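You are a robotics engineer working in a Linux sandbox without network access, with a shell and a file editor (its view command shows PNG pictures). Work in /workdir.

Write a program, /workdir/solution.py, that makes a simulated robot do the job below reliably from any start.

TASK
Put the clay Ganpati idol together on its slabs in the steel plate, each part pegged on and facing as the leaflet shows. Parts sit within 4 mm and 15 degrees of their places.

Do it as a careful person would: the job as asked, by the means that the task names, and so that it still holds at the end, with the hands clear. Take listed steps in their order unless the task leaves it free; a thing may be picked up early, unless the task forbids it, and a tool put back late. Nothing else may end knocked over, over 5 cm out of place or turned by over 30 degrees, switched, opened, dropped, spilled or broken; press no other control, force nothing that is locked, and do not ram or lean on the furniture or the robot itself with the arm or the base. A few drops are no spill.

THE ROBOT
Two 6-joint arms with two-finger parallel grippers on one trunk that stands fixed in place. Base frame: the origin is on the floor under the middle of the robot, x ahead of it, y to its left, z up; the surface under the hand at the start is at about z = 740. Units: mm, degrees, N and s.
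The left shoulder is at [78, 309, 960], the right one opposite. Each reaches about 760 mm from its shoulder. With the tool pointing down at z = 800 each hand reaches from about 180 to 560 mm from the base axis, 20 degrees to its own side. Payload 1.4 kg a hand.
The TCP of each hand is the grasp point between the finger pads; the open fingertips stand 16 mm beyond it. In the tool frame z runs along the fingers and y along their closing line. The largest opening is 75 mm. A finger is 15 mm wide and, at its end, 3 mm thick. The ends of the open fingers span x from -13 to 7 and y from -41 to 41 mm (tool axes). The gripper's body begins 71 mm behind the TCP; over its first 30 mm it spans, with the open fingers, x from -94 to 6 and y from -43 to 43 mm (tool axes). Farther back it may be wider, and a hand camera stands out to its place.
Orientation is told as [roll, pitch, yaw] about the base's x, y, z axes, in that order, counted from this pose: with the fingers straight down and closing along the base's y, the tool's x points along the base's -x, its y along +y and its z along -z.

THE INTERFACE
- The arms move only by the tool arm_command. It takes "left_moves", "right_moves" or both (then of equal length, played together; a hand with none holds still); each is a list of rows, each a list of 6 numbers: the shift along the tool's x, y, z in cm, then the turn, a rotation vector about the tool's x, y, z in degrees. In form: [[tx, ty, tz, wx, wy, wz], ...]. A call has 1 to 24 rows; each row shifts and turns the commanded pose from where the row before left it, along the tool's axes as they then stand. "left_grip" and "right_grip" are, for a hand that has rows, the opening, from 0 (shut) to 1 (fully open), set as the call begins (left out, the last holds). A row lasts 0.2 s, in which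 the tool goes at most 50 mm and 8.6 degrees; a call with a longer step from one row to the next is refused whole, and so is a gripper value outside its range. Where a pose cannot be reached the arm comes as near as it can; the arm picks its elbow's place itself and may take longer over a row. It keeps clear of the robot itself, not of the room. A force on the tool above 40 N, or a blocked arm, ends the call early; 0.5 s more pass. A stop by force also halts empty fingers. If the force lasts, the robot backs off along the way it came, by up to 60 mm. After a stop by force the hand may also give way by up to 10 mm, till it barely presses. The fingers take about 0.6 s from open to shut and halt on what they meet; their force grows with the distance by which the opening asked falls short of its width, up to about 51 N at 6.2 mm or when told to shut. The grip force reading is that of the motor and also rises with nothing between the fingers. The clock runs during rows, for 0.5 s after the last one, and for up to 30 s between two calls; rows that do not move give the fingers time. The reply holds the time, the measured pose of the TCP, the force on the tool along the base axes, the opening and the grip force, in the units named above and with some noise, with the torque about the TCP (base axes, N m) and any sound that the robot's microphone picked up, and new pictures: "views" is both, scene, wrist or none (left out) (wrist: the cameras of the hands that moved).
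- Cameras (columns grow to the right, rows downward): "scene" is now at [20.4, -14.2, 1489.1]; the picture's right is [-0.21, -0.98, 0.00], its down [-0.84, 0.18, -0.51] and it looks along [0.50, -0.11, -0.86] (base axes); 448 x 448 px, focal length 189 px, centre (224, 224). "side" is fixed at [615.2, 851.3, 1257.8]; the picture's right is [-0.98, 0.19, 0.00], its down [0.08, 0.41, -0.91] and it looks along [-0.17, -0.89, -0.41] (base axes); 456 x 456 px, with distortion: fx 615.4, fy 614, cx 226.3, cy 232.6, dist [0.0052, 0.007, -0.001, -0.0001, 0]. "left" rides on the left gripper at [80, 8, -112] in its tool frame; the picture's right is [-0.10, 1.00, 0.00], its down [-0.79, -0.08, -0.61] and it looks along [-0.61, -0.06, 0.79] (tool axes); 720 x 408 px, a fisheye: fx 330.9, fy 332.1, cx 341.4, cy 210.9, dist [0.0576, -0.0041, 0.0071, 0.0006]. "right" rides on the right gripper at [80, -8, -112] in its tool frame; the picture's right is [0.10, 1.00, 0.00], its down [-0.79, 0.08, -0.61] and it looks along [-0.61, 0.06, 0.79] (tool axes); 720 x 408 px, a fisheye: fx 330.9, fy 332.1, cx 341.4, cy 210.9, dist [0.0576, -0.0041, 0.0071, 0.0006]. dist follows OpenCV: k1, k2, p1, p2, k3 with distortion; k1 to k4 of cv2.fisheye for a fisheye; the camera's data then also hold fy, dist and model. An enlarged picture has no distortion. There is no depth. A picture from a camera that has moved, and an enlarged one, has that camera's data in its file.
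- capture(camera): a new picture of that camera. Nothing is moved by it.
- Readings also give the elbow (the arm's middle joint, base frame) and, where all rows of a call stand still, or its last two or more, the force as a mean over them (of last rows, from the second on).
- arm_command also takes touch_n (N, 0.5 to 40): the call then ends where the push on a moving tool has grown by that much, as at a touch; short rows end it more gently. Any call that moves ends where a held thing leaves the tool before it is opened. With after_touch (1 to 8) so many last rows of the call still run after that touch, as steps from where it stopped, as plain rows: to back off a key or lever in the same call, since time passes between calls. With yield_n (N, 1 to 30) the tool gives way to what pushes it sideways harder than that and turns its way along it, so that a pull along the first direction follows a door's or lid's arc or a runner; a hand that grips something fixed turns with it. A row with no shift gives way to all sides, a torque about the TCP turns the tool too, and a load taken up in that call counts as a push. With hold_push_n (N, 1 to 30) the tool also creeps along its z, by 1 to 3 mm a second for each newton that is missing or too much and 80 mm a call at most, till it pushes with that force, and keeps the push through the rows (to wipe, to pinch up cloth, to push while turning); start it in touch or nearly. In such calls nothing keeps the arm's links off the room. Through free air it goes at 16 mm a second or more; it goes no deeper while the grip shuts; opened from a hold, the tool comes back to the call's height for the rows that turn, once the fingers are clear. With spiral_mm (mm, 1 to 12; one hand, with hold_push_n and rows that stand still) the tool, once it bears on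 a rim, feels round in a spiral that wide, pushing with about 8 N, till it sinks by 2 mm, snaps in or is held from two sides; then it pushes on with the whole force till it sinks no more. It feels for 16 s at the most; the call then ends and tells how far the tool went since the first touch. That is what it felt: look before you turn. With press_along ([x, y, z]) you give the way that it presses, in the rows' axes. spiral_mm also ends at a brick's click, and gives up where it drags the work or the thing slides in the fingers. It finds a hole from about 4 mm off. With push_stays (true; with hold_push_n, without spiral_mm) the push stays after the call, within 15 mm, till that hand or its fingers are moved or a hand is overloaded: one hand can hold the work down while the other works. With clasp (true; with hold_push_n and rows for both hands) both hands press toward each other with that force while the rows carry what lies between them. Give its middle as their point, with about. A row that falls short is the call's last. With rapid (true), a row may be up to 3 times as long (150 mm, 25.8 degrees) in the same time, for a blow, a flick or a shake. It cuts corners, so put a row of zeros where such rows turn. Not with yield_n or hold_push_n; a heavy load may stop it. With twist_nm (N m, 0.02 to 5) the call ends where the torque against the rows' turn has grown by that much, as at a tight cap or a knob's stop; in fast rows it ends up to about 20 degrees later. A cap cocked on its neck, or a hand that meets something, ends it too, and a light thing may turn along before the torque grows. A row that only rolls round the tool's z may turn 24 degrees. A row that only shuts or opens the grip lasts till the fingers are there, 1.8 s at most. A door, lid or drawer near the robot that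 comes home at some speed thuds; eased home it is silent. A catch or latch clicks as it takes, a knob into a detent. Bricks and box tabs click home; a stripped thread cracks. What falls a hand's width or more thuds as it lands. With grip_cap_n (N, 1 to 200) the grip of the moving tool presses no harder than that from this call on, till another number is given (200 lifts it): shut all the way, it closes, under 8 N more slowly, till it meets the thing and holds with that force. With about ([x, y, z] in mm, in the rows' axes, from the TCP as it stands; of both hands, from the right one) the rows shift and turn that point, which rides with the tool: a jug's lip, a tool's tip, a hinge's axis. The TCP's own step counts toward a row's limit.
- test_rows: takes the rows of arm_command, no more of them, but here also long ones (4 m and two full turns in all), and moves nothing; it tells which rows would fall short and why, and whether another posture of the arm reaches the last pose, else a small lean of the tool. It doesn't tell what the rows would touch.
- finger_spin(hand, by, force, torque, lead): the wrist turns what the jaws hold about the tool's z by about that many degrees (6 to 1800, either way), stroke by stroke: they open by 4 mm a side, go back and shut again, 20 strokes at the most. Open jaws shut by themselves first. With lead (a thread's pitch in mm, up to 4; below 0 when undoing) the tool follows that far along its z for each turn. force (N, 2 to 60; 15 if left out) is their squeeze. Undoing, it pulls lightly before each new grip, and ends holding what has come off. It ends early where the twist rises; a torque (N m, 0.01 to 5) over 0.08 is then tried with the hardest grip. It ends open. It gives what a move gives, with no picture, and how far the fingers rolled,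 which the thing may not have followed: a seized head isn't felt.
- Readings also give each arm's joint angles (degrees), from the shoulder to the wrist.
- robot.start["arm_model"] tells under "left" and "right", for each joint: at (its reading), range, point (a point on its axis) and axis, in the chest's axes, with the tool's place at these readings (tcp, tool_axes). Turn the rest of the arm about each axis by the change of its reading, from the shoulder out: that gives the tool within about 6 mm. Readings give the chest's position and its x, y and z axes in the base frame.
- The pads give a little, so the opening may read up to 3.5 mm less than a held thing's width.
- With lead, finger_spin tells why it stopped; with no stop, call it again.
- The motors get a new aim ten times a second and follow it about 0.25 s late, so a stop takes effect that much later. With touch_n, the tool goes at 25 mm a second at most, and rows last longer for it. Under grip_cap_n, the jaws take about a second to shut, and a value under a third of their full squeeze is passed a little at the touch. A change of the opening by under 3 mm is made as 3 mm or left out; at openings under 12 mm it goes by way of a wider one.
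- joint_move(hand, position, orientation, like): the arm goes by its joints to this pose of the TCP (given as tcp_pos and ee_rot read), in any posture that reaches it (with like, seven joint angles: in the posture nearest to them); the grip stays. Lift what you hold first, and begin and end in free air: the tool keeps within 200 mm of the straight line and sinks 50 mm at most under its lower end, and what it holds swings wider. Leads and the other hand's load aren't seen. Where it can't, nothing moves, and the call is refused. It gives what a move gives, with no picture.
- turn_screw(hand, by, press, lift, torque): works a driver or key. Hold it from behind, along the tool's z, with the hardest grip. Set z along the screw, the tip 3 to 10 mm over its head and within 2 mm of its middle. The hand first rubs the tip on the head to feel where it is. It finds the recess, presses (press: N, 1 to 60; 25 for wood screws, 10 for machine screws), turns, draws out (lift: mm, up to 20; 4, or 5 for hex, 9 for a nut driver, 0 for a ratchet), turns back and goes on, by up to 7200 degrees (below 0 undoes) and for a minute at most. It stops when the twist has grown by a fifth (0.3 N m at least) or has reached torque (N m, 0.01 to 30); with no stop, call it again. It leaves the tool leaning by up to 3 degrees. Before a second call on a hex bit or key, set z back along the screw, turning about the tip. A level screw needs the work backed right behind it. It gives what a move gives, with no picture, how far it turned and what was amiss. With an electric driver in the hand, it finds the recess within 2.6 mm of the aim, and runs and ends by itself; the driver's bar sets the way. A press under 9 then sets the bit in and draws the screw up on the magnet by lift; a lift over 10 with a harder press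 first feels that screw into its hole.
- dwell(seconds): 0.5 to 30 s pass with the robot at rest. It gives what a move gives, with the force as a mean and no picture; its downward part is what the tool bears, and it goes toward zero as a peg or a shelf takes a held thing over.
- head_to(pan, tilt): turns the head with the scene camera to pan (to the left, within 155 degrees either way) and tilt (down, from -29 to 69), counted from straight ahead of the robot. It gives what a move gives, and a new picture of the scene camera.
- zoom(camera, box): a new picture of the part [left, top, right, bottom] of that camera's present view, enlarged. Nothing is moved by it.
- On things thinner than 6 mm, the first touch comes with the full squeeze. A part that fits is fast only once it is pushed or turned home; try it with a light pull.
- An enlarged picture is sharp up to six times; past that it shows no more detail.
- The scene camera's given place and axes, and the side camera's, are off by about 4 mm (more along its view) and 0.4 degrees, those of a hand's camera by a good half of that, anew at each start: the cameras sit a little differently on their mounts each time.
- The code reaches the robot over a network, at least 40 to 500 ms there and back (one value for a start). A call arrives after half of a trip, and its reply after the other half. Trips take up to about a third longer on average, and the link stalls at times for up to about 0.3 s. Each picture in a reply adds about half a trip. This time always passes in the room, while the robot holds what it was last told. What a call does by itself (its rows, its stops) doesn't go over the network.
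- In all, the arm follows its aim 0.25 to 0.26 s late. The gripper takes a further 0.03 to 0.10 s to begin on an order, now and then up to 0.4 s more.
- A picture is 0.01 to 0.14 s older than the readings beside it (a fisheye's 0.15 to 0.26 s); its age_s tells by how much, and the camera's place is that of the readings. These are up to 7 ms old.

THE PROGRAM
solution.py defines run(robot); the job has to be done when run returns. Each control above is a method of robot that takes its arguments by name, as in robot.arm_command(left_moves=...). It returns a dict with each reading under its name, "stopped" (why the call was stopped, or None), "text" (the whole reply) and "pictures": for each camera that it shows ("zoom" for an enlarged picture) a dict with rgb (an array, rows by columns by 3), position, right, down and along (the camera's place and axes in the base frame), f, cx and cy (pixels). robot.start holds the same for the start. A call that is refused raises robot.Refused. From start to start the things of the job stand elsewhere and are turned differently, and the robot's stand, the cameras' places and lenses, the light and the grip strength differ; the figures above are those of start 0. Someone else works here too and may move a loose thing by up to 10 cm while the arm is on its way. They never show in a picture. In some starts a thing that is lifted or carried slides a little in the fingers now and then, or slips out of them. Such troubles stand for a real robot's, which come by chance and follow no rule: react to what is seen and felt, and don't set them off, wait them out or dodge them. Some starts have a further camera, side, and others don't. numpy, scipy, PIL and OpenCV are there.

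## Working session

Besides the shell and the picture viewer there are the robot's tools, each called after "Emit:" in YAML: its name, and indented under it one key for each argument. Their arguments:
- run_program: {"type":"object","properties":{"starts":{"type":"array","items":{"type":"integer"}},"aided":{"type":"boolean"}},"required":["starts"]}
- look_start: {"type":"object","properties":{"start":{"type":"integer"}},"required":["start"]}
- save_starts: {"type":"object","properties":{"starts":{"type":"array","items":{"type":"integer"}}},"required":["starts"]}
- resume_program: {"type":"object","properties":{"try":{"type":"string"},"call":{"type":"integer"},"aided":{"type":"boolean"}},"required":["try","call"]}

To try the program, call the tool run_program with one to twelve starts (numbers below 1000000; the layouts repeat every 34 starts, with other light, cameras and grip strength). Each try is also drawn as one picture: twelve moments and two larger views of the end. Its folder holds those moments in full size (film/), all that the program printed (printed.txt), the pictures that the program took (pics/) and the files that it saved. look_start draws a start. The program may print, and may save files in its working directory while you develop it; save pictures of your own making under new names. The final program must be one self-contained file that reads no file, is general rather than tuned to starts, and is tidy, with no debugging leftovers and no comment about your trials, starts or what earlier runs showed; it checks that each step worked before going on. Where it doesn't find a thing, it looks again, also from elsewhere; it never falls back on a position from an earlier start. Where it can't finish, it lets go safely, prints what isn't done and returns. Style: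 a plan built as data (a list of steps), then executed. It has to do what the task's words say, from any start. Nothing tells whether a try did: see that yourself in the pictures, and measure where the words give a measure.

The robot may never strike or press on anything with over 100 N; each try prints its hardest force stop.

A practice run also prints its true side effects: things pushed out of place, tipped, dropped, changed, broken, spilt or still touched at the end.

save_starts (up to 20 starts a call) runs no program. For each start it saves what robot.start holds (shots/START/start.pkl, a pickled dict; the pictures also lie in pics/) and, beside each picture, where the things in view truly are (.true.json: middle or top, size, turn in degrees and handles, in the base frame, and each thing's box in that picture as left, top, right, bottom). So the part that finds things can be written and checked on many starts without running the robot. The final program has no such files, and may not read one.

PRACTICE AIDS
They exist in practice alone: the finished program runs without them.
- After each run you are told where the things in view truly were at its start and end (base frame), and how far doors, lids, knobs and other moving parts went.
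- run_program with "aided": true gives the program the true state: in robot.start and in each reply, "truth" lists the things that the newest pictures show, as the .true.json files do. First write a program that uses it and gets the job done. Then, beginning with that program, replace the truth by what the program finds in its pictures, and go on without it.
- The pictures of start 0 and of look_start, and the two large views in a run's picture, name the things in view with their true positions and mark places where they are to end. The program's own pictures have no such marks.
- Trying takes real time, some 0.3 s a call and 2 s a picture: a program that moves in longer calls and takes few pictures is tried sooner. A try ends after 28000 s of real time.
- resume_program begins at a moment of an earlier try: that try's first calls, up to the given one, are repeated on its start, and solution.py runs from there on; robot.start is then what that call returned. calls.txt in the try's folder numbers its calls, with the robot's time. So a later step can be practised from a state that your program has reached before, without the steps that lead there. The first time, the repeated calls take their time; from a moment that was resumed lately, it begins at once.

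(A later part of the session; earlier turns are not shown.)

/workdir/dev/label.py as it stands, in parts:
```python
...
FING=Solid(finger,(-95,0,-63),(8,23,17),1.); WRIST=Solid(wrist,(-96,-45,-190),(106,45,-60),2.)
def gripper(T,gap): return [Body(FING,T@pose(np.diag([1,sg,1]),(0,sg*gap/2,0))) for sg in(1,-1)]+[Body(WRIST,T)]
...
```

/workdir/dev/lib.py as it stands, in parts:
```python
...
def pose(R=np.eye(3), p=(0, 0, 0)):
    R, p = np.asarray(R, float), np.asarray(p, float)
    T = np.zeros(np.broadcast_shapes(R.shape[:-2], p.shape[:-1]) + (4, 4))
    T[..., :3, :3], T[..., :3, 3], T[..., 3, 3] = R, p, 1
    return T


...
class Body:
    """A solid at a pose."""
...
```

View /workdir/tmp/a.png

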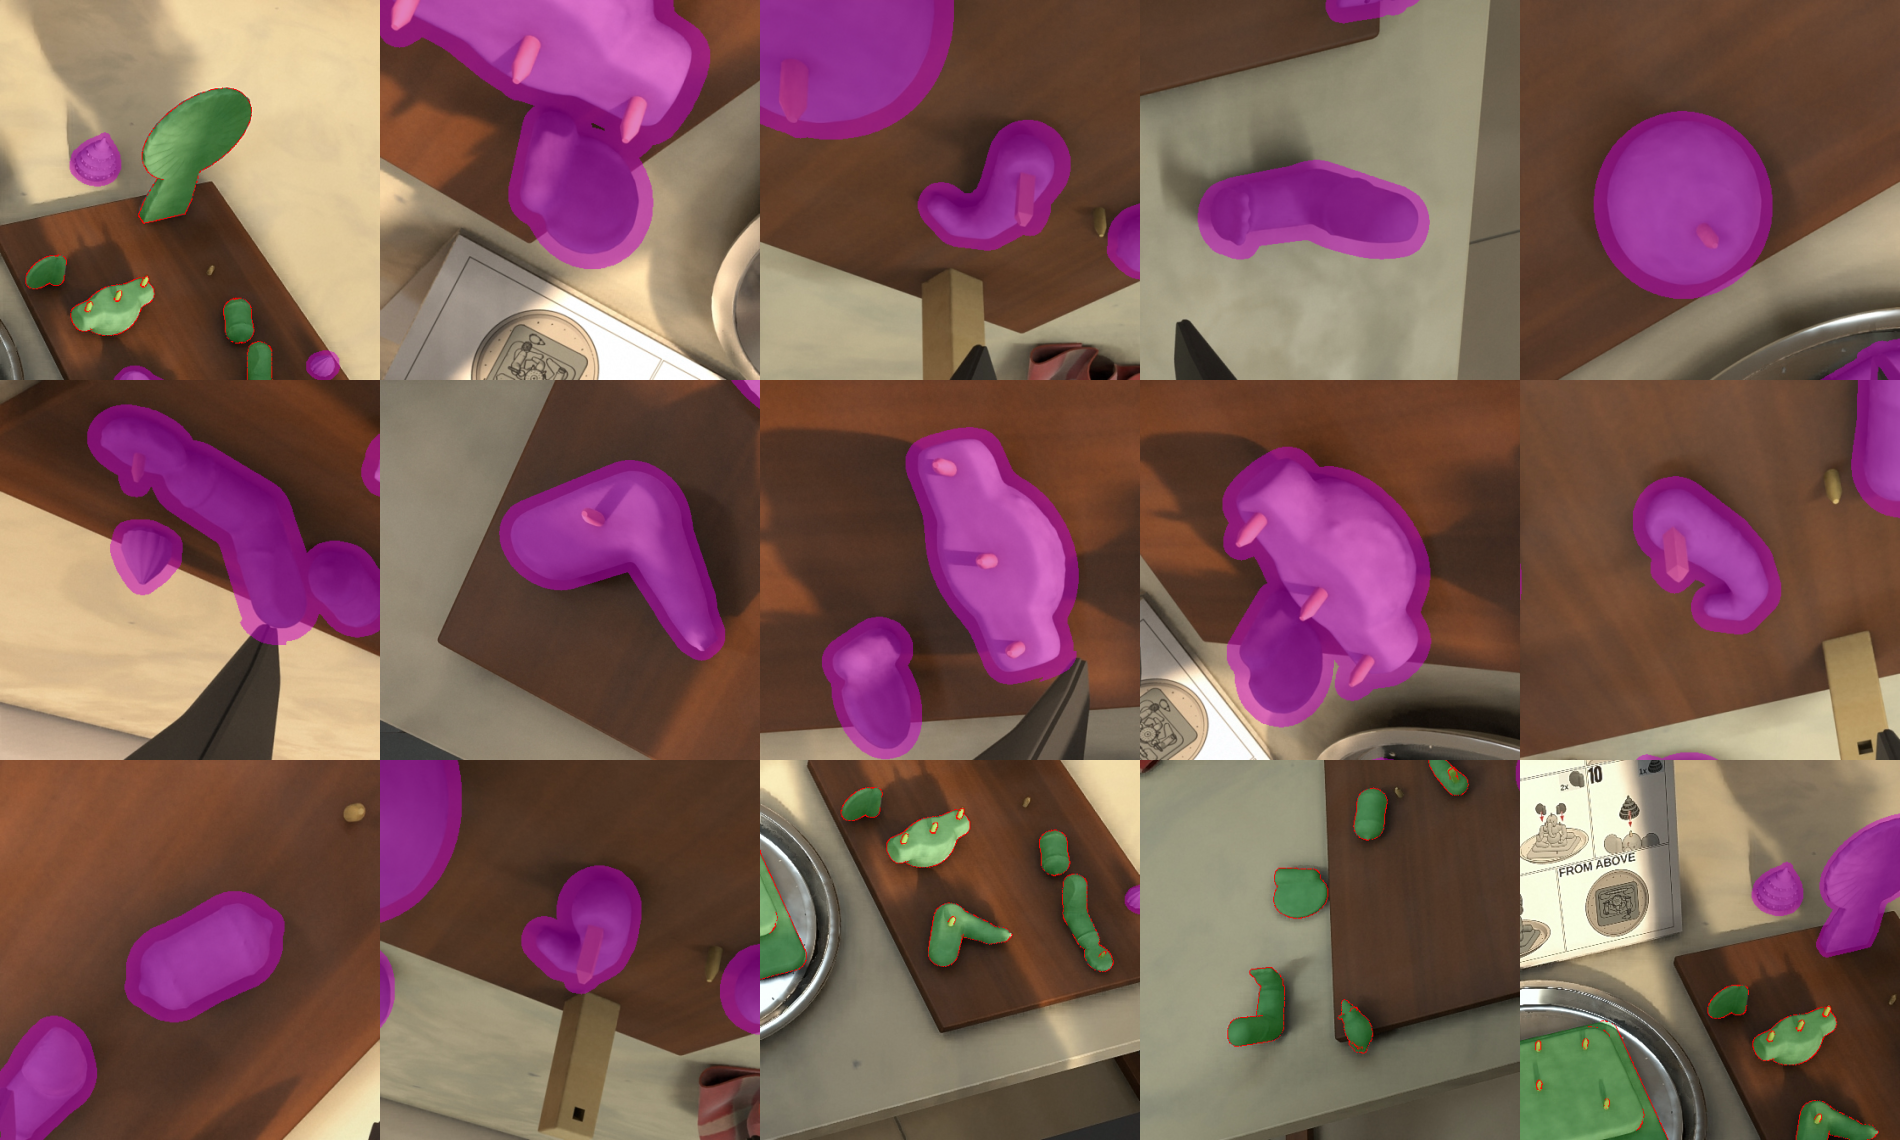

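```bash
cd /workdir; cat dev/label.py; cat dev/shapefit.py; cat dev/data.py; cat tmp/pl.py
```

```text
"""Turns pictures with roughly known bodies into training labels."""
from lying import *
SOL=solids(step=.8); SOL['slabs']=Solid(slabs,(-102,-92,0),(102,84,40),1.,4)
FING=Solid(finger,(-95,0,-63),(8,23,17),1.); WRIST=Solid(wrist,(-96,-45,-190),(106,45,-60),2.)
def gripper(T,gap): return [Body(FING,T@pose(np.diag([1,sg,1]),(0,sg*gap/2,0))) for sg in(1,-1)]+[Body(WRIST,T)]
def rim_px(b,v,others,spacing=1.5,border=3):
    P,N=b.rim(v.eye,others,spacing); k=(P-v.eye)@v.T[:3,2]>15; P,N=P[k],N[k]; uv=v.project(P); k=v.shows(uv,border); return P[k],N[k],uv[k],(v.project(P+N)-uv)[k]
def slide(b,v,others,sigs,meas=measure):
    """Shifts one body across the view till it fits; gives its quality."""
    s=np.zeros(2); T0=b.T; q=0
    for sig in sigs:
        P,N,uv,d=rim_px(b,v,others)
        if len(P)<12: return None
        off,w=meas(v,uv,d,sig); q=np.mean((w>.1)*(abs(off)<.6)); A=frame(b.centre-v.eye,v.T[:3,0])[:,:2]; J=N@A; w=w/(1+(off/(.5*sig))**2)
        s=s+np.linalg.solve(J.T@(J*w[:,None])+np.eye(2)*.5,J.T@(w*off)-.5*s); b.T=shifted(T0,A@s)
    return q
def splat(b,v,grow=0):
    P=apply(b.T,b.solid.points); P=P[(P-v.eye)@v.T[:3,2]>10]; h,w=v.rgb.shape[:2]; m=np.zeros((h+80,w+80),np.uint8)
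    if not len(P): return m[40:-40,40:-40]>0
    uv=v.project(P)+40; k=(uv>=0).all(1)&(uv[:,0]<w+80)&(uv[:,1]<h+80)
    if not k.any(): return m[40:-40,40:-40]>0
    sc=v.f[0]/np.percentile(norm(P[k]-v.eye),10); uv=uv[k].astype(int); m[uv[:,1],uv[:,0]]=1; n=min(int(sc*b.solid.step*1.5)+2,31)|1
    m=cv2.morphologyEx(m,cv2.MORPH_CLOSE,np.ones((n,n),np.uint8))
    g=int(abs(grow)*v.scale(b.centre))*2+1
    if grow: m=(cv2.dilate if grow>0 else cv2.erode)(m,cv2.getStructuringElement(cv2.MORPH_ELLIPSE,(g,g)))
    return m[40:-40,40:-40]>0
def label(v,bodies,grip,scale,sigs=(3,2,1.2,1.2),meas=measure,prep=None,good=.6):
    """bodies: list of (Body, sure). Gives the encoded picture, mask (0 other, 1 clay, 2 unknown; +4 edges unknown) and rim points."""
    if scale<v.f[0]/v.f[0]:
        n=int(round(v.rgb.shape[0]*scale)); k=n/v.rgb.shape[0]; v=View(cv2.resize(v.rgb,None,fx=k,fy=k,interpolation=cv2.INTER_AREA),v.T,v.f*k,v.c*k)
    v.F=feat(v)
    if prep: prep(v)
    bodies=[(Body(b.solid,b.T),sure) for b,sure in bodies if (b.centre-v.eye)@v.T[:3,2]>0 and v.shows(v.project(b.centre),-1.3*b.solid.radius*v.scale(b.centre))]
    B=[b for b,_ in bodies]; mask=np.zeros(v.rgb.shape[:2],np.uint8); pts=[np.zeros((0,4))]; Q={}; warm=v.F[...,1]/2.5
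    ok={}
    for b,sure in bodies: Q[b]=slide(b,v,B+grip,sigs,meas) if sure and v.scale(b.centre)>.9 else None; ok[b]=Q[b] is not None and Q[b]>(good if b.solid is not SOL['slabs'] else .45)
    for b in sorted(B+grip,key=lambda b:-1e9 if b.solid is SOL['slabs'] else 0 if b in grip else -norm(b.centre-v.eye)):
        if b in grip:
            big=splat(b,v,2.5); dark=splat(b,v,-2.5); near=cv2.dilate((mask>0).astype(np.uint8),np.ones((9,9),np.uint8))>0; mask[big&near]=6
            if not any(B_.hides(b.centre[None],v.eye,25)[0] or B_.distance(apply(b.T,b.solid.points[::40])).min()<6 for B_ in B): mask[dark]=0
        elif ok[b]:
            m=splat(b,v); inner=cv2.erode(m.astype(np.uint8),np.ones((3,3),np.uint8))>0; outer=cv2.dilate(m.astype(np.uint8),np.ones((3,3),np.uint8))>0
            mask[outer&(mask==0)]=2; mask[inner]=1
            if inner.any():
                odd=(inner&(warm>np.median(warm[inner])+.4)).astype(np.uint8); n=int(9*v.scale(b.centre))|1; odd=cv2.morphologyEx(odd|(~inner&(warm>np.median(warm[inner])+.4)),cv2.MORPH_OPEN,np.ones((n,n),np.uint8))&cv2.erode(odd,np.ones((5,5),np.uint8))
                if odd.sum()>60*v.scale(b.centre)**2: mask[(cv2.dilate(odd,np.ones((21,21),np.uint8))>0)&splat(b,v,2)]=6
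            P,N,uv,d=rim_px(b,v,B+grip,.4,-3); pts.append(np.c_[uv,unit(d)])
        else: mask[splat(b,v,5 if dict(bodies)[b] else 14)]=6
    return dict(jpg=cv2.imencode('.jpg',v.rgb,[cv2.IMWRITE_JPEG_QUALITY,97,cv2.IMWRITE_JPEG_SAMPLING_FACTOR,cv2.IMWRITE_JPEG_SAMPLING_FACTOR_444])[1],mask=cv2.imencode('.png',mask)[1],pts=np.concatenate(pts).astype(np.float32),q=[q for q in Q.values() if q is not None])
def paint(L):
    im=cv2.imdecode(L['jpg'],1); m=cv2.imdecode(L['mask'],0); im[m==6]=im[m==6]//2+np.uint8([100,0,100]); im[m==1]=im[m==1]//4*3+np.uint8([0,50,0])
    for p in L['pts'].astype(int): cv2.circle(im,tuple(p[:2]),0,(255,0,0),-1)
    return im
def world(s,meas=measure,cropper=crop):
    D=start_data(s); lying=pickle.load(open('/workdir/tmp/lying.pkl','rb')); out={0:(Body(SOL['slabs'],D['B']),True)}; qs=[]
    for i,k in KIND.items():
        t=D['truth'][i]; T=lying.get((s,i),pose(rot(Z,t['yaw']),t['centre']+OFF)); tilted=t['tilt']>(8 if k=='ear' else 2); sure=(s,i) in lying or not tilted
        V=[cropper(d,apply(T,SOL[k].centre),SOL[k].radius+8) for d in D['views'] if d['idx']==i]
        if V and sure:
            tl=5 if t['tilt'] else .3; I=dict(T=T,T0=T,sd=[tl,tl,3]+[3]*3,views=V,sh=np.zeros((len(V),2))); refine(SOL[k],I,(4,3,3,2,2,1.2,1.2),meas=meas); T=I['T']; qs.append('%s %.2f'%(k,np.mean(I['q']))) if np.mean(I['q'])<.75 else 0
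        out[i]=(Body(SOL[k],T),sure)
    print(s,*qs,flush=True); return D,out
def labels007(s,meas=measure,cropper=crop,prep=None):
    D,W=world(s,meas,cropper); out=[]; pickle.dump({i:b.T for i,(b,_) in W.items()},open(f'/workdir/tmp/poses_{s}.pkl','wb'))
    for d in D['views']:
        v=mkview(d); c=W[d['idx'] or 0][0].centre; Bs=dict(W); extra=[]
        for t in d['truth']:
            for i,t0 in enumerate(D['truth']):
                if t['name']==t0['name']=='chest piece' and norm(np.subtract(t['centre'],t0['centre']))>5: Bs[i]=(Body(SOL['chest'],pose(rot(Z,t['yaw']),t['centre']+OFF)),True)
        if s==1: extra=[(Body(SOL['chest'],pose(rot(Z,D['truth'][2]['yaw']),D['truth'][2]['centre'])),False)]
        L=label(v,list(Bs.values())+extra,[] if d['h']=='scene' else gripper(d['tool'],75),1 if d['h']=='scene' else min(1,3.2/v.scale(c)),meas=meas,prep=prep)
        L.update(s=s,h=d['h'],idx=d['idx']); out.append(L)
    pickle.dump(out,open(f'/workdir/tmp/lab_007_{s}.pkl','wb')); return out
if __name__=='__main__':
    for s in map(int,sys.argv[1:]): labels007(s)
"""Fits the float literals of src/42_shapes.py to measured contour points."""
import sys,re; sys.path.insert(0,'/workdir/dev')
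from data import *
import lib
SRC='/workdir/src/42_shapes.py'
NAME=dict(belly='belly',chest='chest',rleg='right_leg',lleg='left_leg',bless='blessing_arm',open='open_arm',bolster='bolster',ear='ear',head='head',trunk='trunk',crown='crown',modak='modak',mouse='mouse',halo='halo')
BOX=dict(belly=(29,29,29),chest=(42,23,22),rleg=(34,36,18),lleg=(34,36,18),bless=(13,33,25),open=(13,42,25),bolster=(26,13,12),ear=(23,9,23),head=(24,27,28),crown=(23,23,23),modak=(11,11,12),mouse=(21,11,11),halo=(55,12,84))
OFF=np.array([-3,.2,-.8])
def box(k): return ((-12,-27,-54),(29,19,13)) if k=='trunk' else (-np.array(BOX[k]),BOX[k])
NUM=re.compile(r'(?<![\w.])(?<![\w)\]] )-?\d+\.\d+|(?<![\w.])\d+\.\d+')
class Param:
    def __init__(s,name):
        s.name=name; src=open(SRC).read(); s.text=re.search(r'def %s\(p\):\n(?:    .*\n)+'%name,src).group(0)
        s.x=np.array([float(m) for m in NUM.findall(s.text)]); c=itertools.count()
        s.g=dict(vars(lib)); exec(src,s.g); exec(NUM.sub(lambda m:'PP[%d]'%next(c),s.text),s.g)
    def fn(s,x,name=None):
        def f(p): s.g['PP']=x; return s.g[name or s.name](p)
        return f
    def save(s,x):
        it=iter(x); new=NUM.sub(lambda m:'%.1f'%(round(next(it),1)+0.),s.text); src=open(SRC).read(); open(SRC,'w').write(src.replace(s.text,new)); s.text=new
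def feat(v):
    L=np.log(cv2.GaussianBlur(v.rgb.astype(np.float32),(0,0),.8)+12)
    return np.dstack([L.mean(2),2.5*(L[...,0]-L[...,2]),3*(L[...,0]+L[...,2]-2*L[...,1])/2])
def rim2d(S,T,v,spacing=1.5):
    p,n=S.rim(apply(inv(T),v.eye),spacing); P=apply(T,p); N=n@T[:3,:3].T; ray=unit(P-v.eye); N=unit(N-ray*(N*ray).sum(1,keepdims=True))
    uv=v.project(P); return P,N,uv,v.project(P+N)-uv
def profile(v,uv,d,t):
    tan=d[:,::-1]*[1,-1]; F=0
    for o in(-.5,0,.5):
        m=((uv+o*tan)[:,None]+d[:,None]*t[:,None]-.5).astype(np.float32); F=F+cv2.remap(v.F,m[...,0],m[...,1],cv2.INTER_LINEAR,borderMode=cv2.BORDER_REPLICATE)/3
    return F
TT=np.arange(-7,7.01,.25)
def measure(v,uv,d,sig):
    F=profile(v,uv,d,TT); g=np.zeros(F.shape[:2]); g[:,2:-2]=norm(F[:,4:]-F[:,:-4])
    ins=F[:,:22,1:].reshape(-1,2); c=np.median(F[:,:20].reshape(-1,3),0)
    like=np.zeros_like(g); like[:,4:]=np.exp(-norm(F[:,:-4,1:]-c[1:])**2/2/.3**2)
    peak=(g>=np.roll(g,1,1))&(g>np.roll(g,-1,1)); s=peak*np.minimum(g,.5)*(.35+.65*like)*np.exp(-TT**2/2/sig**2); j=s.argmax(1).clip(1,len(TT)-2); i=np.arange(len(j))
    a,b,c_=g[i,j-1],g[i,j],g[i,j+1]; off=TT[j]+.25*np.clip(.5*(a-c_)/(a-2*b+c_-1e-9),-.5,.5)
    w=np.clip((b-.06)/.25,0,1)*(s[i,j]>.02)*v.shows(uv,8)*(v.rgb[tuple(np.clip(uv[:,::-1].astype(int),0,np.array(v.rgb.shape[:2])-1).T)].sum(1)>0)
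    return off,w
def shift(v,s): return v.at(shifted(v.T,v.T[:3,:2]@s))
def refine(S,I,sigs,prior=True,meas=measure):
    """I: dict(T,T0,sd,views,sh). Gauss-Newton on the pose and a small shift of each view; keeps the measured points."""
    n=len(I['views'])
    for sig in sigs:
        H=np.zeros((6+2*n,)*2); b=np.zeros(6+2*n); I['M']=[]; T=I['T']; I['q']=[]
        for k,v0 in enumerate(I['views']):
            v=v0.at(shifted(v0.T,v0.T[:3,:2]@I['sh'][k])); v.F=v0.F; P,N,uv,d=rim2d(S,T,v); off,w=meas(v,uv,d,sig)
            I['q'].append(np.mean((w>.1)*(abs(off)<.6))); I['M'].append((P+N*off[:,None],N,w))
            w=w/(1+(off/(.5*sig))**2)/(.5*sig)**2/8; J=np.c_[np.radians(np.cross(P-T[:3,3],N)),N,-N@v.T[:3,:2]]; ix=np.r_[0:6,6+2*k,7+2*k]
            H[np.ix_(ix,ix)]+=J.T@(J*w[:,None]); b[ix]+=J.T@(w*off)
        e=np.r_[rotvec(T[:3,:3]@I['T0'][:3,:3].T),T[:3,3]-I['T0'][:3,3],I['sh'].ravel()]; pw=1/np.r_[I['sd'],[I.get('vs',.8)]*(2*n)]**2
        x=np.linalg.solve(H+np.diag(pw),b-pw*e); I['T']=pose(turn(x[:3])@T[:3,:3],T[:3,3]+x[3:6]); I['sh']=I['sh']+x[6:].reshape(-1,2)
def fit_shape(Pm,x,x0,inst,sc=.5):
    nx=len(x); A=np.diag(np.ones(nx)/1.5**2); B=-(x-x0)/1.5**2; rs=[]
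    for I in inst:
        n=len(I['views']); T=I['T']; M=np.concatenate([m[0] for m in I['M']]); N=np.concatenate([m[1] for m in I['M']]); w=np.concatenate([m[2] for m in I['M']]); vi=np.concatenate([[k]*len(m[2]) for k,m in enumerate(I['M'])]).astype(int)
        w=w*(np.array(I['q'])[vi]>.3); p=apply(inv(T),M); f=lambda x:Pm.fn(x,NAME[I['kind']])(p); r=f(x); Jx=np.stack([(f(x+.1*e)-r)/.1 for e in np.eye(nx)],1)
        Jp=np.zeros((len(r),6+2*n)); Jp[:,:6]=-np.c_[np.radians(np.cross(M-T[:3,3],N)),N]; R=np.array([v.T[:3,:2] for v in I['views']])[vi]
        for a in(0,1): Jp[np.arange(len(r)),6+2*vi+a]=(N*R[...,a]).sum(1)
        rs.append(r[w>.1]); w=w/(1+(r/sc)**2)/sc**2/8
        e=np.r_[rotvec(T[:3,:3]@I['T0'][:3,:3].T),T[:3,3]-I['T0'][:3,3],I['sh'].ravel()]; pw=1/np.r_[I['sd'],[I.get('vs',.8)]*(2*n)]**2
        Hp=Jp.T@(Jp*w[:,None])+np.diag(pw); Hx=Jx.T@(Jp*w[:,None]); bp=-Jp.T@(w*r)-pw*e; K=np.linalg.solve(Hp,np.c_[Hx.T,bp])
        A+=Jx.T@(Jx*w[:,None])-Hx@K[:,:-1]; B+=-Jx.T@(w*r)-Hx@K[:,-1]; I['K']=K
    dx=np.linalg.solve(A+np.diag(np.diag(A))*.003,B); dx*=min(1,1.5/abs(dx).max())
    for I in inst:
        y=I['K'][:,-1]-I['K'][:,:-1]@dx; I['T']=pose(turn(y[:3])@I['T'][:3,:3],I['T'][:3,3]+y[3:6]); I['sh']=I['sh']+y[6:].reshape(-1,2)
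    r=abs(np.concatenate(rs)); return x+dx,(np.median(r),np.percentile(r,85))
def crop(d,c,rad,scale=4):
    v=mkview(d).facing(np.array(c,float),rad,scale); v.F=feat(v); return v
def instances(kinds):
    out=[]
    for s in STARTS:
        D=start_data(s)
        for i,k in KIND.items():
            t=D['truth'][i]
            if k not in kinds or t['tilt']>(8 if k=='ear' else 2) or (s,i)==(1,2): continue
            T=pose(rot(Z,t['yaw']),t['centre']+OFF); V=[crop(d,t['centre'],norm(np.array(BOX[k]))+6,3 if k=='halo' else 4) for d in D['views'] if d['idx']==i]
            tl=.3 if t['tilt']==0 else 5
            if V: out.append(dict(s=s,i=i,kind=k,T=T,T0=T,sd=[tl,tl,1]+[4 if k=='halo' else 1.5]*2+[1.],views=V,sh=np.zeros((len(V),2))))
    return out
def show(S,inst,n=6,dirs=((-90,10),(0,10),(90,10),(180,10),(-90,85),(-45,40))):
    C=[(I,k) for I in inst for k in range(len(I['views']))]; ims=[];lab=[]
    for az,el in dirs[:n]:
        I,k=max(C,key=lambda c:unit(apply(inv(c[0]['T']),c[0]['views'][c[1]].eye))@bearing(az,el)+.1*c[0]['q'][c[1]]); So=S[I['kind']]
        v=upright(shift(I['views'][k],I['sh'][k]),apply(I['T'],So.centre),So.radius*1.05,320); im=v.rgb.copy()
        for p in rim2d(So,I['T'],v,So.radius/20)[2]: cv2.circle(im,tuple((p*16-8).astype(int)),12,(255,0,0),-1,cv2.LINE_AA,4)
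        ims.append(im); lab.append('s%s q%.2f'%(I['s'],I['q'][k]))
    return ims,lab
def run(kinds,inst,rounds=8,meas=measure,first=(3,3,2,2),save=True):
    Pm=Param(NAME[kinds[0]]); x=Pm.x.copy()
    for it in range(rounds):
        S={k:Solid(Pm.fn(x,NAME[k]),*box(k),step=1. if k=='halo' else .7,margin=4) for k in kinds}
        for I in inst: refine(S[I['kind']],I,first if it==0 else (2,) if it<3 else (1.2,),meas=meas)
        for _ in range(1): x,r=fit_shape(Pm,x,Pm.x,inst,1 if it<3 else .5)
    e=np.array([I['T'][:3,3]-I['T0'][:3,3] for I in inst]); P=S[kinds[0]].points
    print(kinds[0],len(inst),'res %.2f %.2f'%r,'q %.2f'%np.mean(np.concatenate([I['q'] for I in inst])),'pos sd',e.std(0),'view sd %.2f'%np.concatenate([I['sh'] for I in inst]).std(),P.min(0),P.max(0),flush=True)
    if save: Pm.save(x)
    return S
if __name__=='__main__':
    ims=[];lab=[]
    for k in sys.argv[1:]:
        kinds=['rleg','lleg'] if k=='rleg' else [k]; inst=instances(kinds); S=run(kinds,inst); a,b=show(S,inst); ims+=a; lab+=b
    mont(ims,cols=6,w=320,labels=lab,rgb=True)
import sys,pickle,time; sys.path.insert(0,'/workdir/dev')
from lib import *
from mont import mont
np.set_printoptions(precision=1,suppress=True,linewidth=200)
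STARTS=[0,1,3,4,5,6,7,10,14,15,17,19]
KIND={1:'belly',2:'chest',3:'rleg',4:'bless',5:'bolster',6:'ear',7:'lleg',8:'open',9:'bolster',10:'ear',11:'head',12:'trunk',13:'crown',14:'modak',15:'mouse',16:'halo'}
def mkview(d,img=True): return View(cv2.imdecode(d['png'],1) if img else None,d['T'],d['f'],d['c'])
def start_data(s):
    D=pickle.load(open(f'/workdir/tmp/views_{s}.pkl','rb')); t=D['truth']; o=t[8]
    c=np.array(o['centre'])+rot(Z,o['yaw']+90)@[236,-13,0]
    D['truth']=t+[dict(name='halo',centre=[c[0],c[1],831],yaw=o['yaw'],tilt=0)]
    return D
def upright(v,c,half,size=300,up=Z):
    c=np.asarray(c,float); z=unit(c-v.eye); R=frame(z,np.cross(z,up))
    f=size/2/half*norm(c-v.eye); K=np.array([[f,0,size/2-.5],[0,f,size/2-.5],[0,0,1]]); K0=np.array([[v.f[0],0,v.c[0]-.5],[0,v.f[1],v.c[1]-.5],[0,0,1]])
    im=cv2.warpPerspective(cv2.GaussianBlur(v.rgb,(0,0),max(.3,v.f[0]/f*.4)),K@R.T@v.T[:3,:3]@np.linalg.inv(K0),(size,size))
    return View(im,pose(R,v.eye),f,(size/2,size/2))
def load(path):
    out=[]
    with open(path+'/log.pkl','rb') as f:
        while True:
            try: out.append(pickle.load(f))
            except (EOFError,pickle.UnpicklingError): break
    return out
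def vw(e,k=None):
    p=e['pictures'][k or next(iter(e['pictures']))]; return View.of({**p,'rgb':cv2.imdecode(p['rgb'],1)})
import sys; sys.path.insert(0,'/workdir/dev')
from data import *
def paint(L):
    im=cv2.imdecode(L['jpg'],1); m=cv2.imdecode(L['mask'],0); im[m==6]=im[m==6]//2+np.uint8([100,0,100]); im[m==1]=im[m==1]//4*3+np.uint8([0,50,0])
    for p in L['pts'].astype(int): cv2.circle(im,tuple(p[:2]),1 if len(im)>500 else 0,(255,0,0),-1)
    return im
if __name__=='__main__':
  L=[l for f in sys.argv[1:] for l in pickle.load(open(f,'rb'))]; g=np.random.default_rng(1); sc=[l for l in L if l['h']=='scene']
  P=[L[i] for i in g.choice(len(L),12 if sc else 15,replace=False)]+sc[2:8:2]
  mont([paint(l) for l in P],cols=5,w=380,rgb=True)
```

```bash
cd /workdir; cat src/10_geometry.py src/30_camera.py src/40_solids.py src/42_shapes.py
```

```text
import itertools
from dataclasses import dataclass, field

import cv2
import numpy as np
from scipy import ndimage
from scipy.optimize import least_squares, linear_sum_assignment
from scipy.spatial import cKDTree
from scipy.spatial.transform import Rotation

HANDS = ('left', 'right')
OTHER = {'left': 'right', 'right': 'left'}
SIDE = {'left': 1, 'right': -1}
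X, Y, Z = np.eye(3)
TABLE = 740.0
RANDOM = np.random.default_rng(0)


class Trouble(Exception):
    """A step did not work out; the message tells what was seen or felt."""


# ======================================================================== geometry

def norm(v):
    return np.sqrt(np.einsum('...i,...i', v, v))


def unit(v):
    v = np.asarray(v, float)
    return v / (norm(v)[..., None] + 1e-12)


def turn(vector):
    """Rotation matrices from rotation vectors in degrees."""
    vector = np.radians(vector)
    return Rotation.from_rotvec(vector.reshape(-1, 3)).as_matrix().reshape(vector.shape + (3,))


def rot(axis, degrees):
    return turn(unit(axis) * np.asarray(degrees, float)[..., None])


def rotvec(R):
    return np.degrees(Rotation.from_matrix(R.reshape(-1, 3, 3)).as_rotvec()).reshape(R.shape[:-1])


def angle(a, b):
    return np.degrees(np.arccos(np.clip(np.einsum('...i,...i', unit(a), unit(b)), -1, 1)))


def pose(R=np.eye(3), p=(0, 0, 0)):
    R, p = np.asarray(R, float), np.asarray(p, float)
    T = np.zeros(np.broadcast_shapes(R.shape[:-2], p.shape[:-1]) + (4, 4))
    T[..., :3, :3], T[..., :3, 3], T[..., 3, 3] = R, p, 1
    return T


def inv(T):
    R = np.swapaxes(T[..., :3, :3], -1, -2)
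    return pose(R, -(R @ T[..., :3, 3:])[..., 0])


def apply(T, points):
    """Points (3,) or (n, 3) carried by one pose or by a stack of poses."""
    points = np.asarray(points, float)
    if points.ndim == 1:
        return T[..., :3, :3] @ points + T[..., :3, 3]
    return points @ np.swapaxes(T[..., :3, :3], -1, -2) + T[..., None, :3, 3]


def shifted(T, by):
    return pose(T[..., :3, :3], T[..., :3, 3] + np.asarray(by, float))


def nudge(x):
    """The pose of a small turn x[:3] (degrees) and a shift x[3:]."""
    return pose(turn(x[..., :3]), x[..., 3:6])


def frame(z, x):
    """Axes with the given z, and with x as near to the given one as that allows."""
    z = unit(z)
    y = unit(np.cross(z, x))
    return np.stack([np.cross(y, z), y, np.broadcast_to(z, y.shape)], -1)


def bearing(azimuth, elevation):
    a, e = np.broadcast_arrays(np.radians(azimuth), np.radians(elevation))
    return np.stack([np.cos(e) * np.cos(a), np.cos(e) * np.sin(a), np.sin(e)], -1)


def between(A, B, share):
    """Poses on the straight way from A to B."""
    share = np.asarray(share, float)[..., None]
    return pose(A[:3, :3] @ turn(rotvec(A[:3, :3].T @ B[:3, :3]) * share), A[:3, 3] + (B[:3, 3] - A[:3, 3]) * share)

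# ======================================================================== cameras

class View:
    """One picture with its camera. T takes the camera's axes (right, down, along) to the base frame."""

    def __init__(self, rgb, T, f, c, fisheye=None):
        self.rgb, self.T, self.f, self.c, self.fisheye = rgb, T, np.broadcast_to(f, 2), np.asarray(c), fisheye

    @classmethod
    def of(cls, picture):
        U, _, Vt = np.linalg.svd(np.stack([picture['right'], picture['down'], picture['along']], 1))
        return cls(picture['rgb'], pose(U @ Vt, picture['position']), [picture['f'], picture.get('fy', picture['f'])],
                   [picture['cx'], picture['cy']], picture['dist'] if picture.get('model') == 'fisheye' else None)

    @property
    def eye(self):
        return self.T[:3, 3]

    def at(self, T):
        """The same picture with its camera's pose told in another frame."""
        return View(self.rgb, T, self.f, self.c, self.fisheye)

    def pixels(self, P):
        """Pixels of points given in the camera's axes."""
        if self.fisheye is None:
            return P[..., :2] / np.maximum(P[..., 2:], 1.0) * self.f + self.c
        r = np.hypot(P[..., 0], P[..., 1]) + 1e-9
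        a = np.arctan2(r, P[..., 2])
        bent = a * np.polyval([*self.fisheye[::-1], 1], a * a)
        return P[..., :2] * (bent / r)[..., None] * self.f + self.c

    def project(self, points):
        return self.pixels((np.asarray(points, float) - self.eye) @ self.T[:3, :3])

    def rays(self, uv):
        m = (np.asarray(uv, float) - self.c) / self.f
        return unit(np.concatenate([m, np.ones_like(m[..., :1])], -1)) @ self.T[:3, :3].T

    def on_level(self, uv, z):
        d = self.rays(uv)
        return self.eye + d * ((z - self.eye[2]) / d[..., 2:])

    def scale(self, point):
        """Pixels to the millimetre at a point."""
        return self.f[0] / norm(np.asarray(point, float) - self.eye)

    def shows(self, uv, border=2):
        return ((uv > border) & (uv < np.array(self.rgb.shape[1::-1]) - border)).all(-1)

    def facing(self, centre, radius, scale):
        """The picture as a camera at the same place would take it that looks straight at a point."""
        R = frame(centre - self.eye, self.T[:3, 0])
        half, f = int(radius * scale), scale * norm(centre - self.eye)
        new = np.array([[f, 0, half - 0.5], [0, f, half - 0.5], [0, 0, 1]])
        old = np.array([[self.f[0], 0, self.c[0] - 0.5], [0, self.f[1], self.c[1] - 0.5], [0, 0, 1]])
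        blurred = cv2.GaussianBlur(self.rgb, (0, 0), max(0.3, 0.4 * self.f[0] / f))
        rgb = cv2.warpPerspective(blurred, new @ R.T @ self.T[:3, :3] @ np.linalg.inv(old), (2 * half, 2 * half))
        return View(rgb, pose(R, self.eye), f, (half, half))

# ======================================================================== solids, told by their distance from points p

def egg(p, centre, radii):
    q = (p - centre) / radii + 1e-6
    return norm(q) * (norm(q) - 1) / norm(q / radii)


def limb(p, *joints):
    """A chain of rounded cones through joints (x, y, z, radius)."""
    gaps = []
    for a, b in zip(np.array(joints, float), np.array(joints[1:], float)):
        along = b - a
        share = np.clip((p - a[:3]) @ along[:3] / (along[:3] @ along[:3]), 0, 1)
        gaps.append(norm(p - a[:3] - share[..., None] * along[:3]) - a[3] - share * along[3])
    return np.min(gaps, 0)


def rounded(edge, *gaps):
    """What lies within all of the given faces, which stand square to each other, with rounded edges."""
    q = np.stack(np.broadcast_arrays(*gaps), -1) + edge
    return norm(np.maximum(q, 0)) + np.minimum(q.max(-1), 0) - edge


def block(p, centre, half, edge=0.0):
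    return rounded(edge, *np.moveaxis(abs(p - centre) - half, -1, 0))


def outline(u, v, corners):
    """Distance in a plane from a polygon."""
    q, gaps, inside = np.stack([u, v], -1), [], False
    for a, b in zip(np.array(corners, float), np.roll(corners, -1, 0).astype(float)):
        along = b - a
        share = np.clip((q - a) @ along / (along @ along), 0, 1)
        gaps.append(norm(q - a - share[..., None] * along))
        inside = inside ^ (((a[1] > v) != (b[1] > v)) & (u < a[0] + along[0] * (v - a[1]) / (along[1] + 1e-9)))
    return np.where(inside, -1, 1) * np.min(gaps, 0)


def lathe(p, *profile):
    """A solid turned about z, from its (radius, z) profile."""
    return outline(np.hypot(p[..., 0], p[..., 1]), p[..., 2], [*profile, (-50, profile[-1][1]), (-50, profile[0][1])])


def blend(width, first, *others):
    for other in others:
        first = np.minimum(first, other) - np.maximum(width - abs(first - other), 0) ** 2 / (4 * width)
    return first


def trim(width, *gaps):
    return -blend(width, *(-gap for gap in gaps))


def union(*gaps):
    return np.min(np.broadcast_arrays(*gaps), 0)


def mirror(p, axis):
    return np.where(axis > 0, abs(p), p)


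class Solid:
    """A shape sampled on a grid between two corners, with points and normals on its skin."""

    def __init__(self, shape, low, high, step=1.0, margin=8):
        self.shape, self.step, self.low = shape, step, np.array(low, float) - margin
        grid = np.stack(np.meshgrid(*map(np.arange, self.low, np.add(high, margin + step), [step] * 3),
                                    indexing='ij'), -1)
        self.grid = np.array([shape(layer) for layer in grid], np.float32)
        self.last = np.array(self.grid.shape) - 1
        points = grid[abs(self.grid) < 0.52 * step]
        for _ in range(2):
            points = points - self.slope(points) * shape(points)[:, None]
        self.points, self.normals = points, self.slope(points)
        self.pairs = cKDTree(points).query_pairs(1.35 * step, output_type='ndarray').T
        self.centre = (points.min(0) + points.max(0)) / 2
        self.radius = norm(points - self.centre).max()

    def slope(self, p):
        return unit(np.stack([self.shape(p + 0.2 * axis) - self.shape(p - 0.2 * axis) for axis in np.eye(3)], -1))

    def distance(self, p):
        cell = (p - self.low) / self.step
        within = np.clip(cell, 0, self.last)
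        gap = ndimage.map_coordinates(self.grid, within.reshape(-1, 3).T, order=1).reshape(p.shape[:-1])
        return np.where(gap > 0, np.hypot(gap, norm(cell - within) * self.step), gap)

    def crossed(self, starts, ways, far, within):
        """Whether rays come nearer to the solid than within, from just past their starts up to a distance."""
        middle = np.einsum('ij,ij->i', self.centre - starts, ways)
        chord = (self.radius + within) ** 2 - norm(self.centre - starts) ** 2 + middle ** 2
        half = np.sqrt(np.maximum(chord, 0))
        at, end = np.maximum(middle - half, 1), np.minimum(middle + half, far)
        hit, going = np.zeros(len(starts), bool), np.flatnonzero(at < end)
        while len(going):
            cell = (starts[going] + at[going, None] * ways[going] - self.low) / self.step
            inner = np.clip(np.rint(cell), 0, self.last)
            gap = self.grid[tuple(inner.astype(int).T)]
            hit[going] = gap < within
            at[going] += np.maximum(np.maximum(gap, norm(cell - inner) * self.step) - within, 2 * self.step)
            going = going[~hit[going] & (at[going] < end[going])]
        return hit

    def rim(self, eye, spacing):
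        """Points and normals, about spacing apart, where the skin turns away from an eye and is not hidden by itself."""
        facing = np.einsum('ij,ij->i', self.normals, eye - self.points)
        a, b = self.pairs[:, (facing[self.pairs[0]] > 0) != (facing[self.pairs[1]] > 0)]
        share = (facing[a] / (facing[a] - facing[b]))[:, None]
        points = self.points[a] + share * (self.points[b] - self.points[a])
        normals = self.normals[a] + share * (self.normals[b] - self.normals[a])
        ways, ahead = unit(eye - points), unit(eye - self.centre)
        cells = np.rint((points - np.outer(points @ ahead, ahead)) / spacing) @ [1, 1009, 1000003]
        bulges = np.einsum('ij,ij->i', self.points[b] - self.points[a], ways) * (facing[b] - facing[a]) > 0
        chosen = np.flatnonzero(bulges)[np.unique(cells[bulges], return_index=True)[1]]
        points, normals, ways = points[chosen], unit(normals[chosen]), ways[chosen]
        seen = ~self.crossed(points + 0.4 * normals, ways, np.inf, -0.3 - self.step / 2)
        return points[seen], normals[seen]


@dataclass(eq=False)
class Body:
    """A solid at a pose."""
    solid: Solid
    T: np.ndarray

    @property
    def centre(self):
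        return apply(self.T, self.solid.centre)

    def distance(self, points):
        return self.solid.distance((points - self.T[:3, 3]) @ self.T[:3, :3])

    def hides(self, points, eye, within=0.8):
        R, p = self.T[:3, :3], self.T[:3, 3]
        return self.solid.crossed((points - p) @ R, unit(eye - points) @ R, norm(eye - points), within)

    def rim(self, eye, others=(), spacing=1.5):
        """Its outline from an eye as far as the others leave it in view: points, and normals square to the sight."""
        points, normals = self.solid.rim(apply(inv(self.T), eye), spacing)
        points, normals = apply(self.T, points), normals @ self.T[:3, :3].T
        for other in others:
            if other is not self:
                seen = ~other.hides(points, eye)
                points, normals = points[seen], normals[seen]
        ways = unit(eye - points)
        return points, unit(normals - ways * np.einsum('ij,ij->i', normals, ways)[:, None])
# ======================================================================== the parts' shapes, upright and facing -y

def peg(p, foot, radius=2.5, height=11):
    return lathe(p - foot, (radius, -1), (radius, height - 3.5), (0.4 * radius, height))


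def belly(p):
    clay = trim(3, egg(p, (0, 0, -8.5), (27.7, 27.8, 28.1)), p[..., 2] - 15.0, -28 - p[..., 2])
    return union(clay, peg(p, (0, 0, 16.2), 2.5, 11.3))


def chest(p):
    p = mirror(p, X)
    body = blend(4, egg(p, (0, -0.7, -9.2), (28.5, 22.0, 26.8)), limb(p, (0, 1.0, -3.0, 14.6), (34, 1.5, -1.3, 13.0)))
    clay = trim(3, body, p[..., 0] - 40.7, p[..., 2] - 8.9, -21 - p[..., 2])
    return union(clay, peg(p, (32.2, 1.5, 10.3)), peg(p, (0, -0.5, 10.3)))


def right_leg(p):
    thigh = limb(p, (-4.8, 21.7, -4.9, 12.7), (-18.7, -13.1, -4.8, 14.2))
    shin = limb(p, (-15.9, -13.8, -5.7, 12.8), (11.9, -23.9, -8.2, 9.2))
    foot = limb(p, (17.3, -24.9, -9.1, 8.1), (25.4, -29.4, -5.3, 6.7), (29.8, -30.4, -1.9, 2.9))
    clay = trim(3, blend(2, thigh, shin, foot), p[..., 2] - 7.1, -17 - p[..., 2])
    return union(clay, peg(p, (-14.2, -0.1, 6.0)))


def left_leg(p):
    return right_leg(p * [-1, 1, 1])


def blessing_arm(p):
    upper = limb(p, (-2.0, 11.0, -15.6, 9.8), (5.5, 21.4, 14.3, 10.3))
    fore = limb(p, (-0.9, 7.1, -16.2, 9.9), (0.9, -18.6, -16.7, 9.1))
    palm = egg(p, (1.2, -25.9, -9.8), (9.2, 4.8, 12.6))
    fingers = block(p, (1.0, -27.6, 0.0), (8.5, 2.4, 8.5), 2)
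    return trim(2, blend(2, upper, fore, palm, fingers), p[..., 0] - 11.3, -24 - p[..., 2])


def open_arm(p):
    upper = limb(p, (4.5, 19.2, -15.3, 9.8), (-3.1, 29.8, 14.2, 10.3))
    fore = limb(p, (3.5, 16.0, -15.9, 10.2), (1.7, -10.6, -16.6, 9.0))
    palm = trim(2, egg(p, (1.4, -29.3, -16.9), (11.4, 13.9, 9.2)), p[..., 2] + 15.2)
    clay = trim(2, blend(2, upper, fore, palm), -9.0 - p[..., 0], -24 - p[..., 2])
    return union(clay, peg(p, (1.5, -30.7, -15.7), 1.8, 10.5))


def bolster(p):
    p = mirror(p, X)
    roll = blend(2, limb(p, (0, 0, -1.0, 11.6), (11.7, 0, -1.0, 12.2)), egg(p, (23.7, 0, -0.8), (1.8, 2, 2)))
    return trim(2, roll, -21 / 2 - p[..., 2])


def ear(p):
    root = limb(p, (-13.2, 0, -22, 7.8), (-13.8, 0, 6.0, 6.8))
    flap = rounded(2, egg(p * [1, 0, 1], (2.7, 0, 0.3), (19.2, 20, 21.8)), abs(p[..., 1]) - 2.5)
    return trim(2, blend(2, root, flap), -22 - p[..., 2])


def head(p):
    p = mirror(p, X)
    skull = blend(3, egg(p, (0, 2.1, -8.2), (22.6, 23.9, 25.9)), egg(p, (8.7, -8.2, 3.1), (9.5, 10.0, 9.5)))
    clay = trim(3, skull, -19.4 - p[..., 1], p[..., 2] - 15.0, -27 - p[..., 2])
    tusk = limb(p, (12.9, -11.7, -17.2, 3.7), (16.6, -24.3, -20.3, 1.8))
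    mark = block(p, (0, -17.5, 5.1), (0.9, 2.2, 3.6))
    side = np.maximum(p[..., 0], abs(p[..., 2] + 10.9))
    socket = outline(side, p[..., 1], [(-9, -25), (2.7, -25), (2.7, -19), (6, -15), (6, -12), (-9, -12)])
    return union(np.maximum(clay, -socket), tusk, mark, peg(p, (0, 2.1, 14.9)))


def trunk(p):
    nose = limb(p, (0, -7.4, 1.8, 9.7), (-0.1, -12.0, -19.0, 8.3), (1.2, -13.2, -30.9, 7.4), (5.8, -13.7, -41.6, 6.4),
                (15.8, -14.2, -45.6, 5.3), (23.1, -14.8, -39.8, 4.2))
    side = np.maximum(abs(p[..., 0]), abs(p[..., 2]))
    square_peg = outline(side, p[..., 1], [(-9, -2), (2.6, -2), (2.7, 12.4), (1, 15.9), (-9, 16.4)])
    return union(trim(2, nose, p[..., 1]), square_peg)


def crown(p):
    return lathe(p, (21.5, -22), (22.0, -13.5), (15.2, -9.4), (18.4, -10.7), (18.5, -5.3), (10.9, -0.1), (13.8, -1.5),
                 (14.0, 2.4), (8.1, 7.7), (7.6, 11.1), (3.0, 15.4), (1.1, 21.5))


def modak(p):
    return lathe(p, (0.9, -11), (9.3, -6.8), (9.7, -0.6), (6.6, 5.5), (1.4, 12.2))


def mouse(p):
    body = egg(p, (4.6, 0.7, -2.3), (14.2, 9.2, 10.6))
    snout = limb(p, (-7.7, 0.7, 2.9, 6.6), (-18.3, 0.7, 3.8, 2.2))
    ears = egg(mirror(p - (0, 0.7, 0), Y), (-6.6, 4.8, 8.8), (1.1, 2.7, 3.1))
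    tail = limb(p, (16.7, 0.8, -6.3, 2), (20.2, -2.5, -7.4, 1.4), (16.4, -7.1, -7.2, 1.3), (8.8, -8.7, -7.3, 1.5))
    return trim(1, union(blend(3, body, snout), ears, tail), -19 / 2 - p[..., 2])


def halo(p):
    p = mirror(p, X)
    disc = rounded(3, np.hypot(p[..., 0], p[..., 2] - 27.6) - 52.1, abs(p[..., 1] - 0.4) - 5.1)
    stem = outline(p[..., 0], p[..., 2], [(-30, -79), (23.8, -79), (24.0, -58.6), (17.2, -15), (-30, -15)])
    return blend(3, disc, rounded(3, stem, abs(p[..., 1]) - 7.6))


def slabs(p):
    """The two slabs with their pegs; z counts from the table."""
    half = mirror(p, X)
    x, y, z = np.moveaxis(half, -1, 0)
    upper = rounded(6, rounded(18, x - 85.2, abs(y - 7.2) - 60.3), abs(z - 19) - 8)
    lower = rounded(5, rounded(14, x - 99.8, abs(y + 5.2) - 84.7), abs(z - 8.4) - 5.9)
    return union(upper, lower, peg(half, (56.3, 43.2, 28.0)), peg(half, (13.1, 53.2, 28.0)), peg(half, (0, 10.1, 28.0)),
                 peg(half, (52.3, -26.1, 28.0)), peg(p, (40.3, -72.4, 13.2)))


# ======================================================================== the gripper's shapes, in the tool's axes

def finger(p):
    """A finger whose pad lies at y = 0."""
    x, y, z = np.moveaxis(p, -1, 0)
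    side = outline(x, z, [(7.0, 16.0), (-4.0, 16.0), (-47.0, -29.0), (-66.0, -44.0), (-85, -50), (-94, -53), (-94, -62),
                          (7.0, -62)])
    back = outline(y, z, [(0, 16), (3.0, 16), (6.5, -8), (22.0, -52), (22.0, -62), (0, -62)])
    return rounded(0.3, side, back)


def wrist(p):
    """The gripper's body with its camera."""
    motor = rounded(3, np.hypot(p[..., 0] + 44, p[..., 1]) - 29, abs(p[..., 2] + 135) - 52)
    return union(block(p, (-44, 0, -74), (50, 44, 12), 2), motor, block(p, (-80, 0, -97), (12, 20, 12), 2),
                 limb(p, (-20, 0, -123, 5), (88, 0, -123, 5)), block(p, (88, 0, -122), (17, 22, 17), 5))
```

```bash
cd /workdir/dev; python - <<'E'
s=open('label.py').read()
s=s.replace("def gripper(T,gap): return [Body(FING,T@pose(np.diag([1,sg,1]),(0,sg*gap/2,0))) for sg in(1,-1)]+[Body(WRIST,T)]","def gripper(T,gap,own=True): return [Body(FING,T@pose(np.diag([1,sg,1]),(0,sg*gap/2,0))) for sg in(1,-1)]+([] if own else [Body(WRIST,T)])")
open('label.py','w').write(s)
E
time OMP_NUM_THREADS=1 python label.py 0; cd ..; python tmp/pl.py tmp/lab_007_0.pkl
```

```text
0
real	0m28.856s
user	0m27.701s
sys	0m0.409s
```

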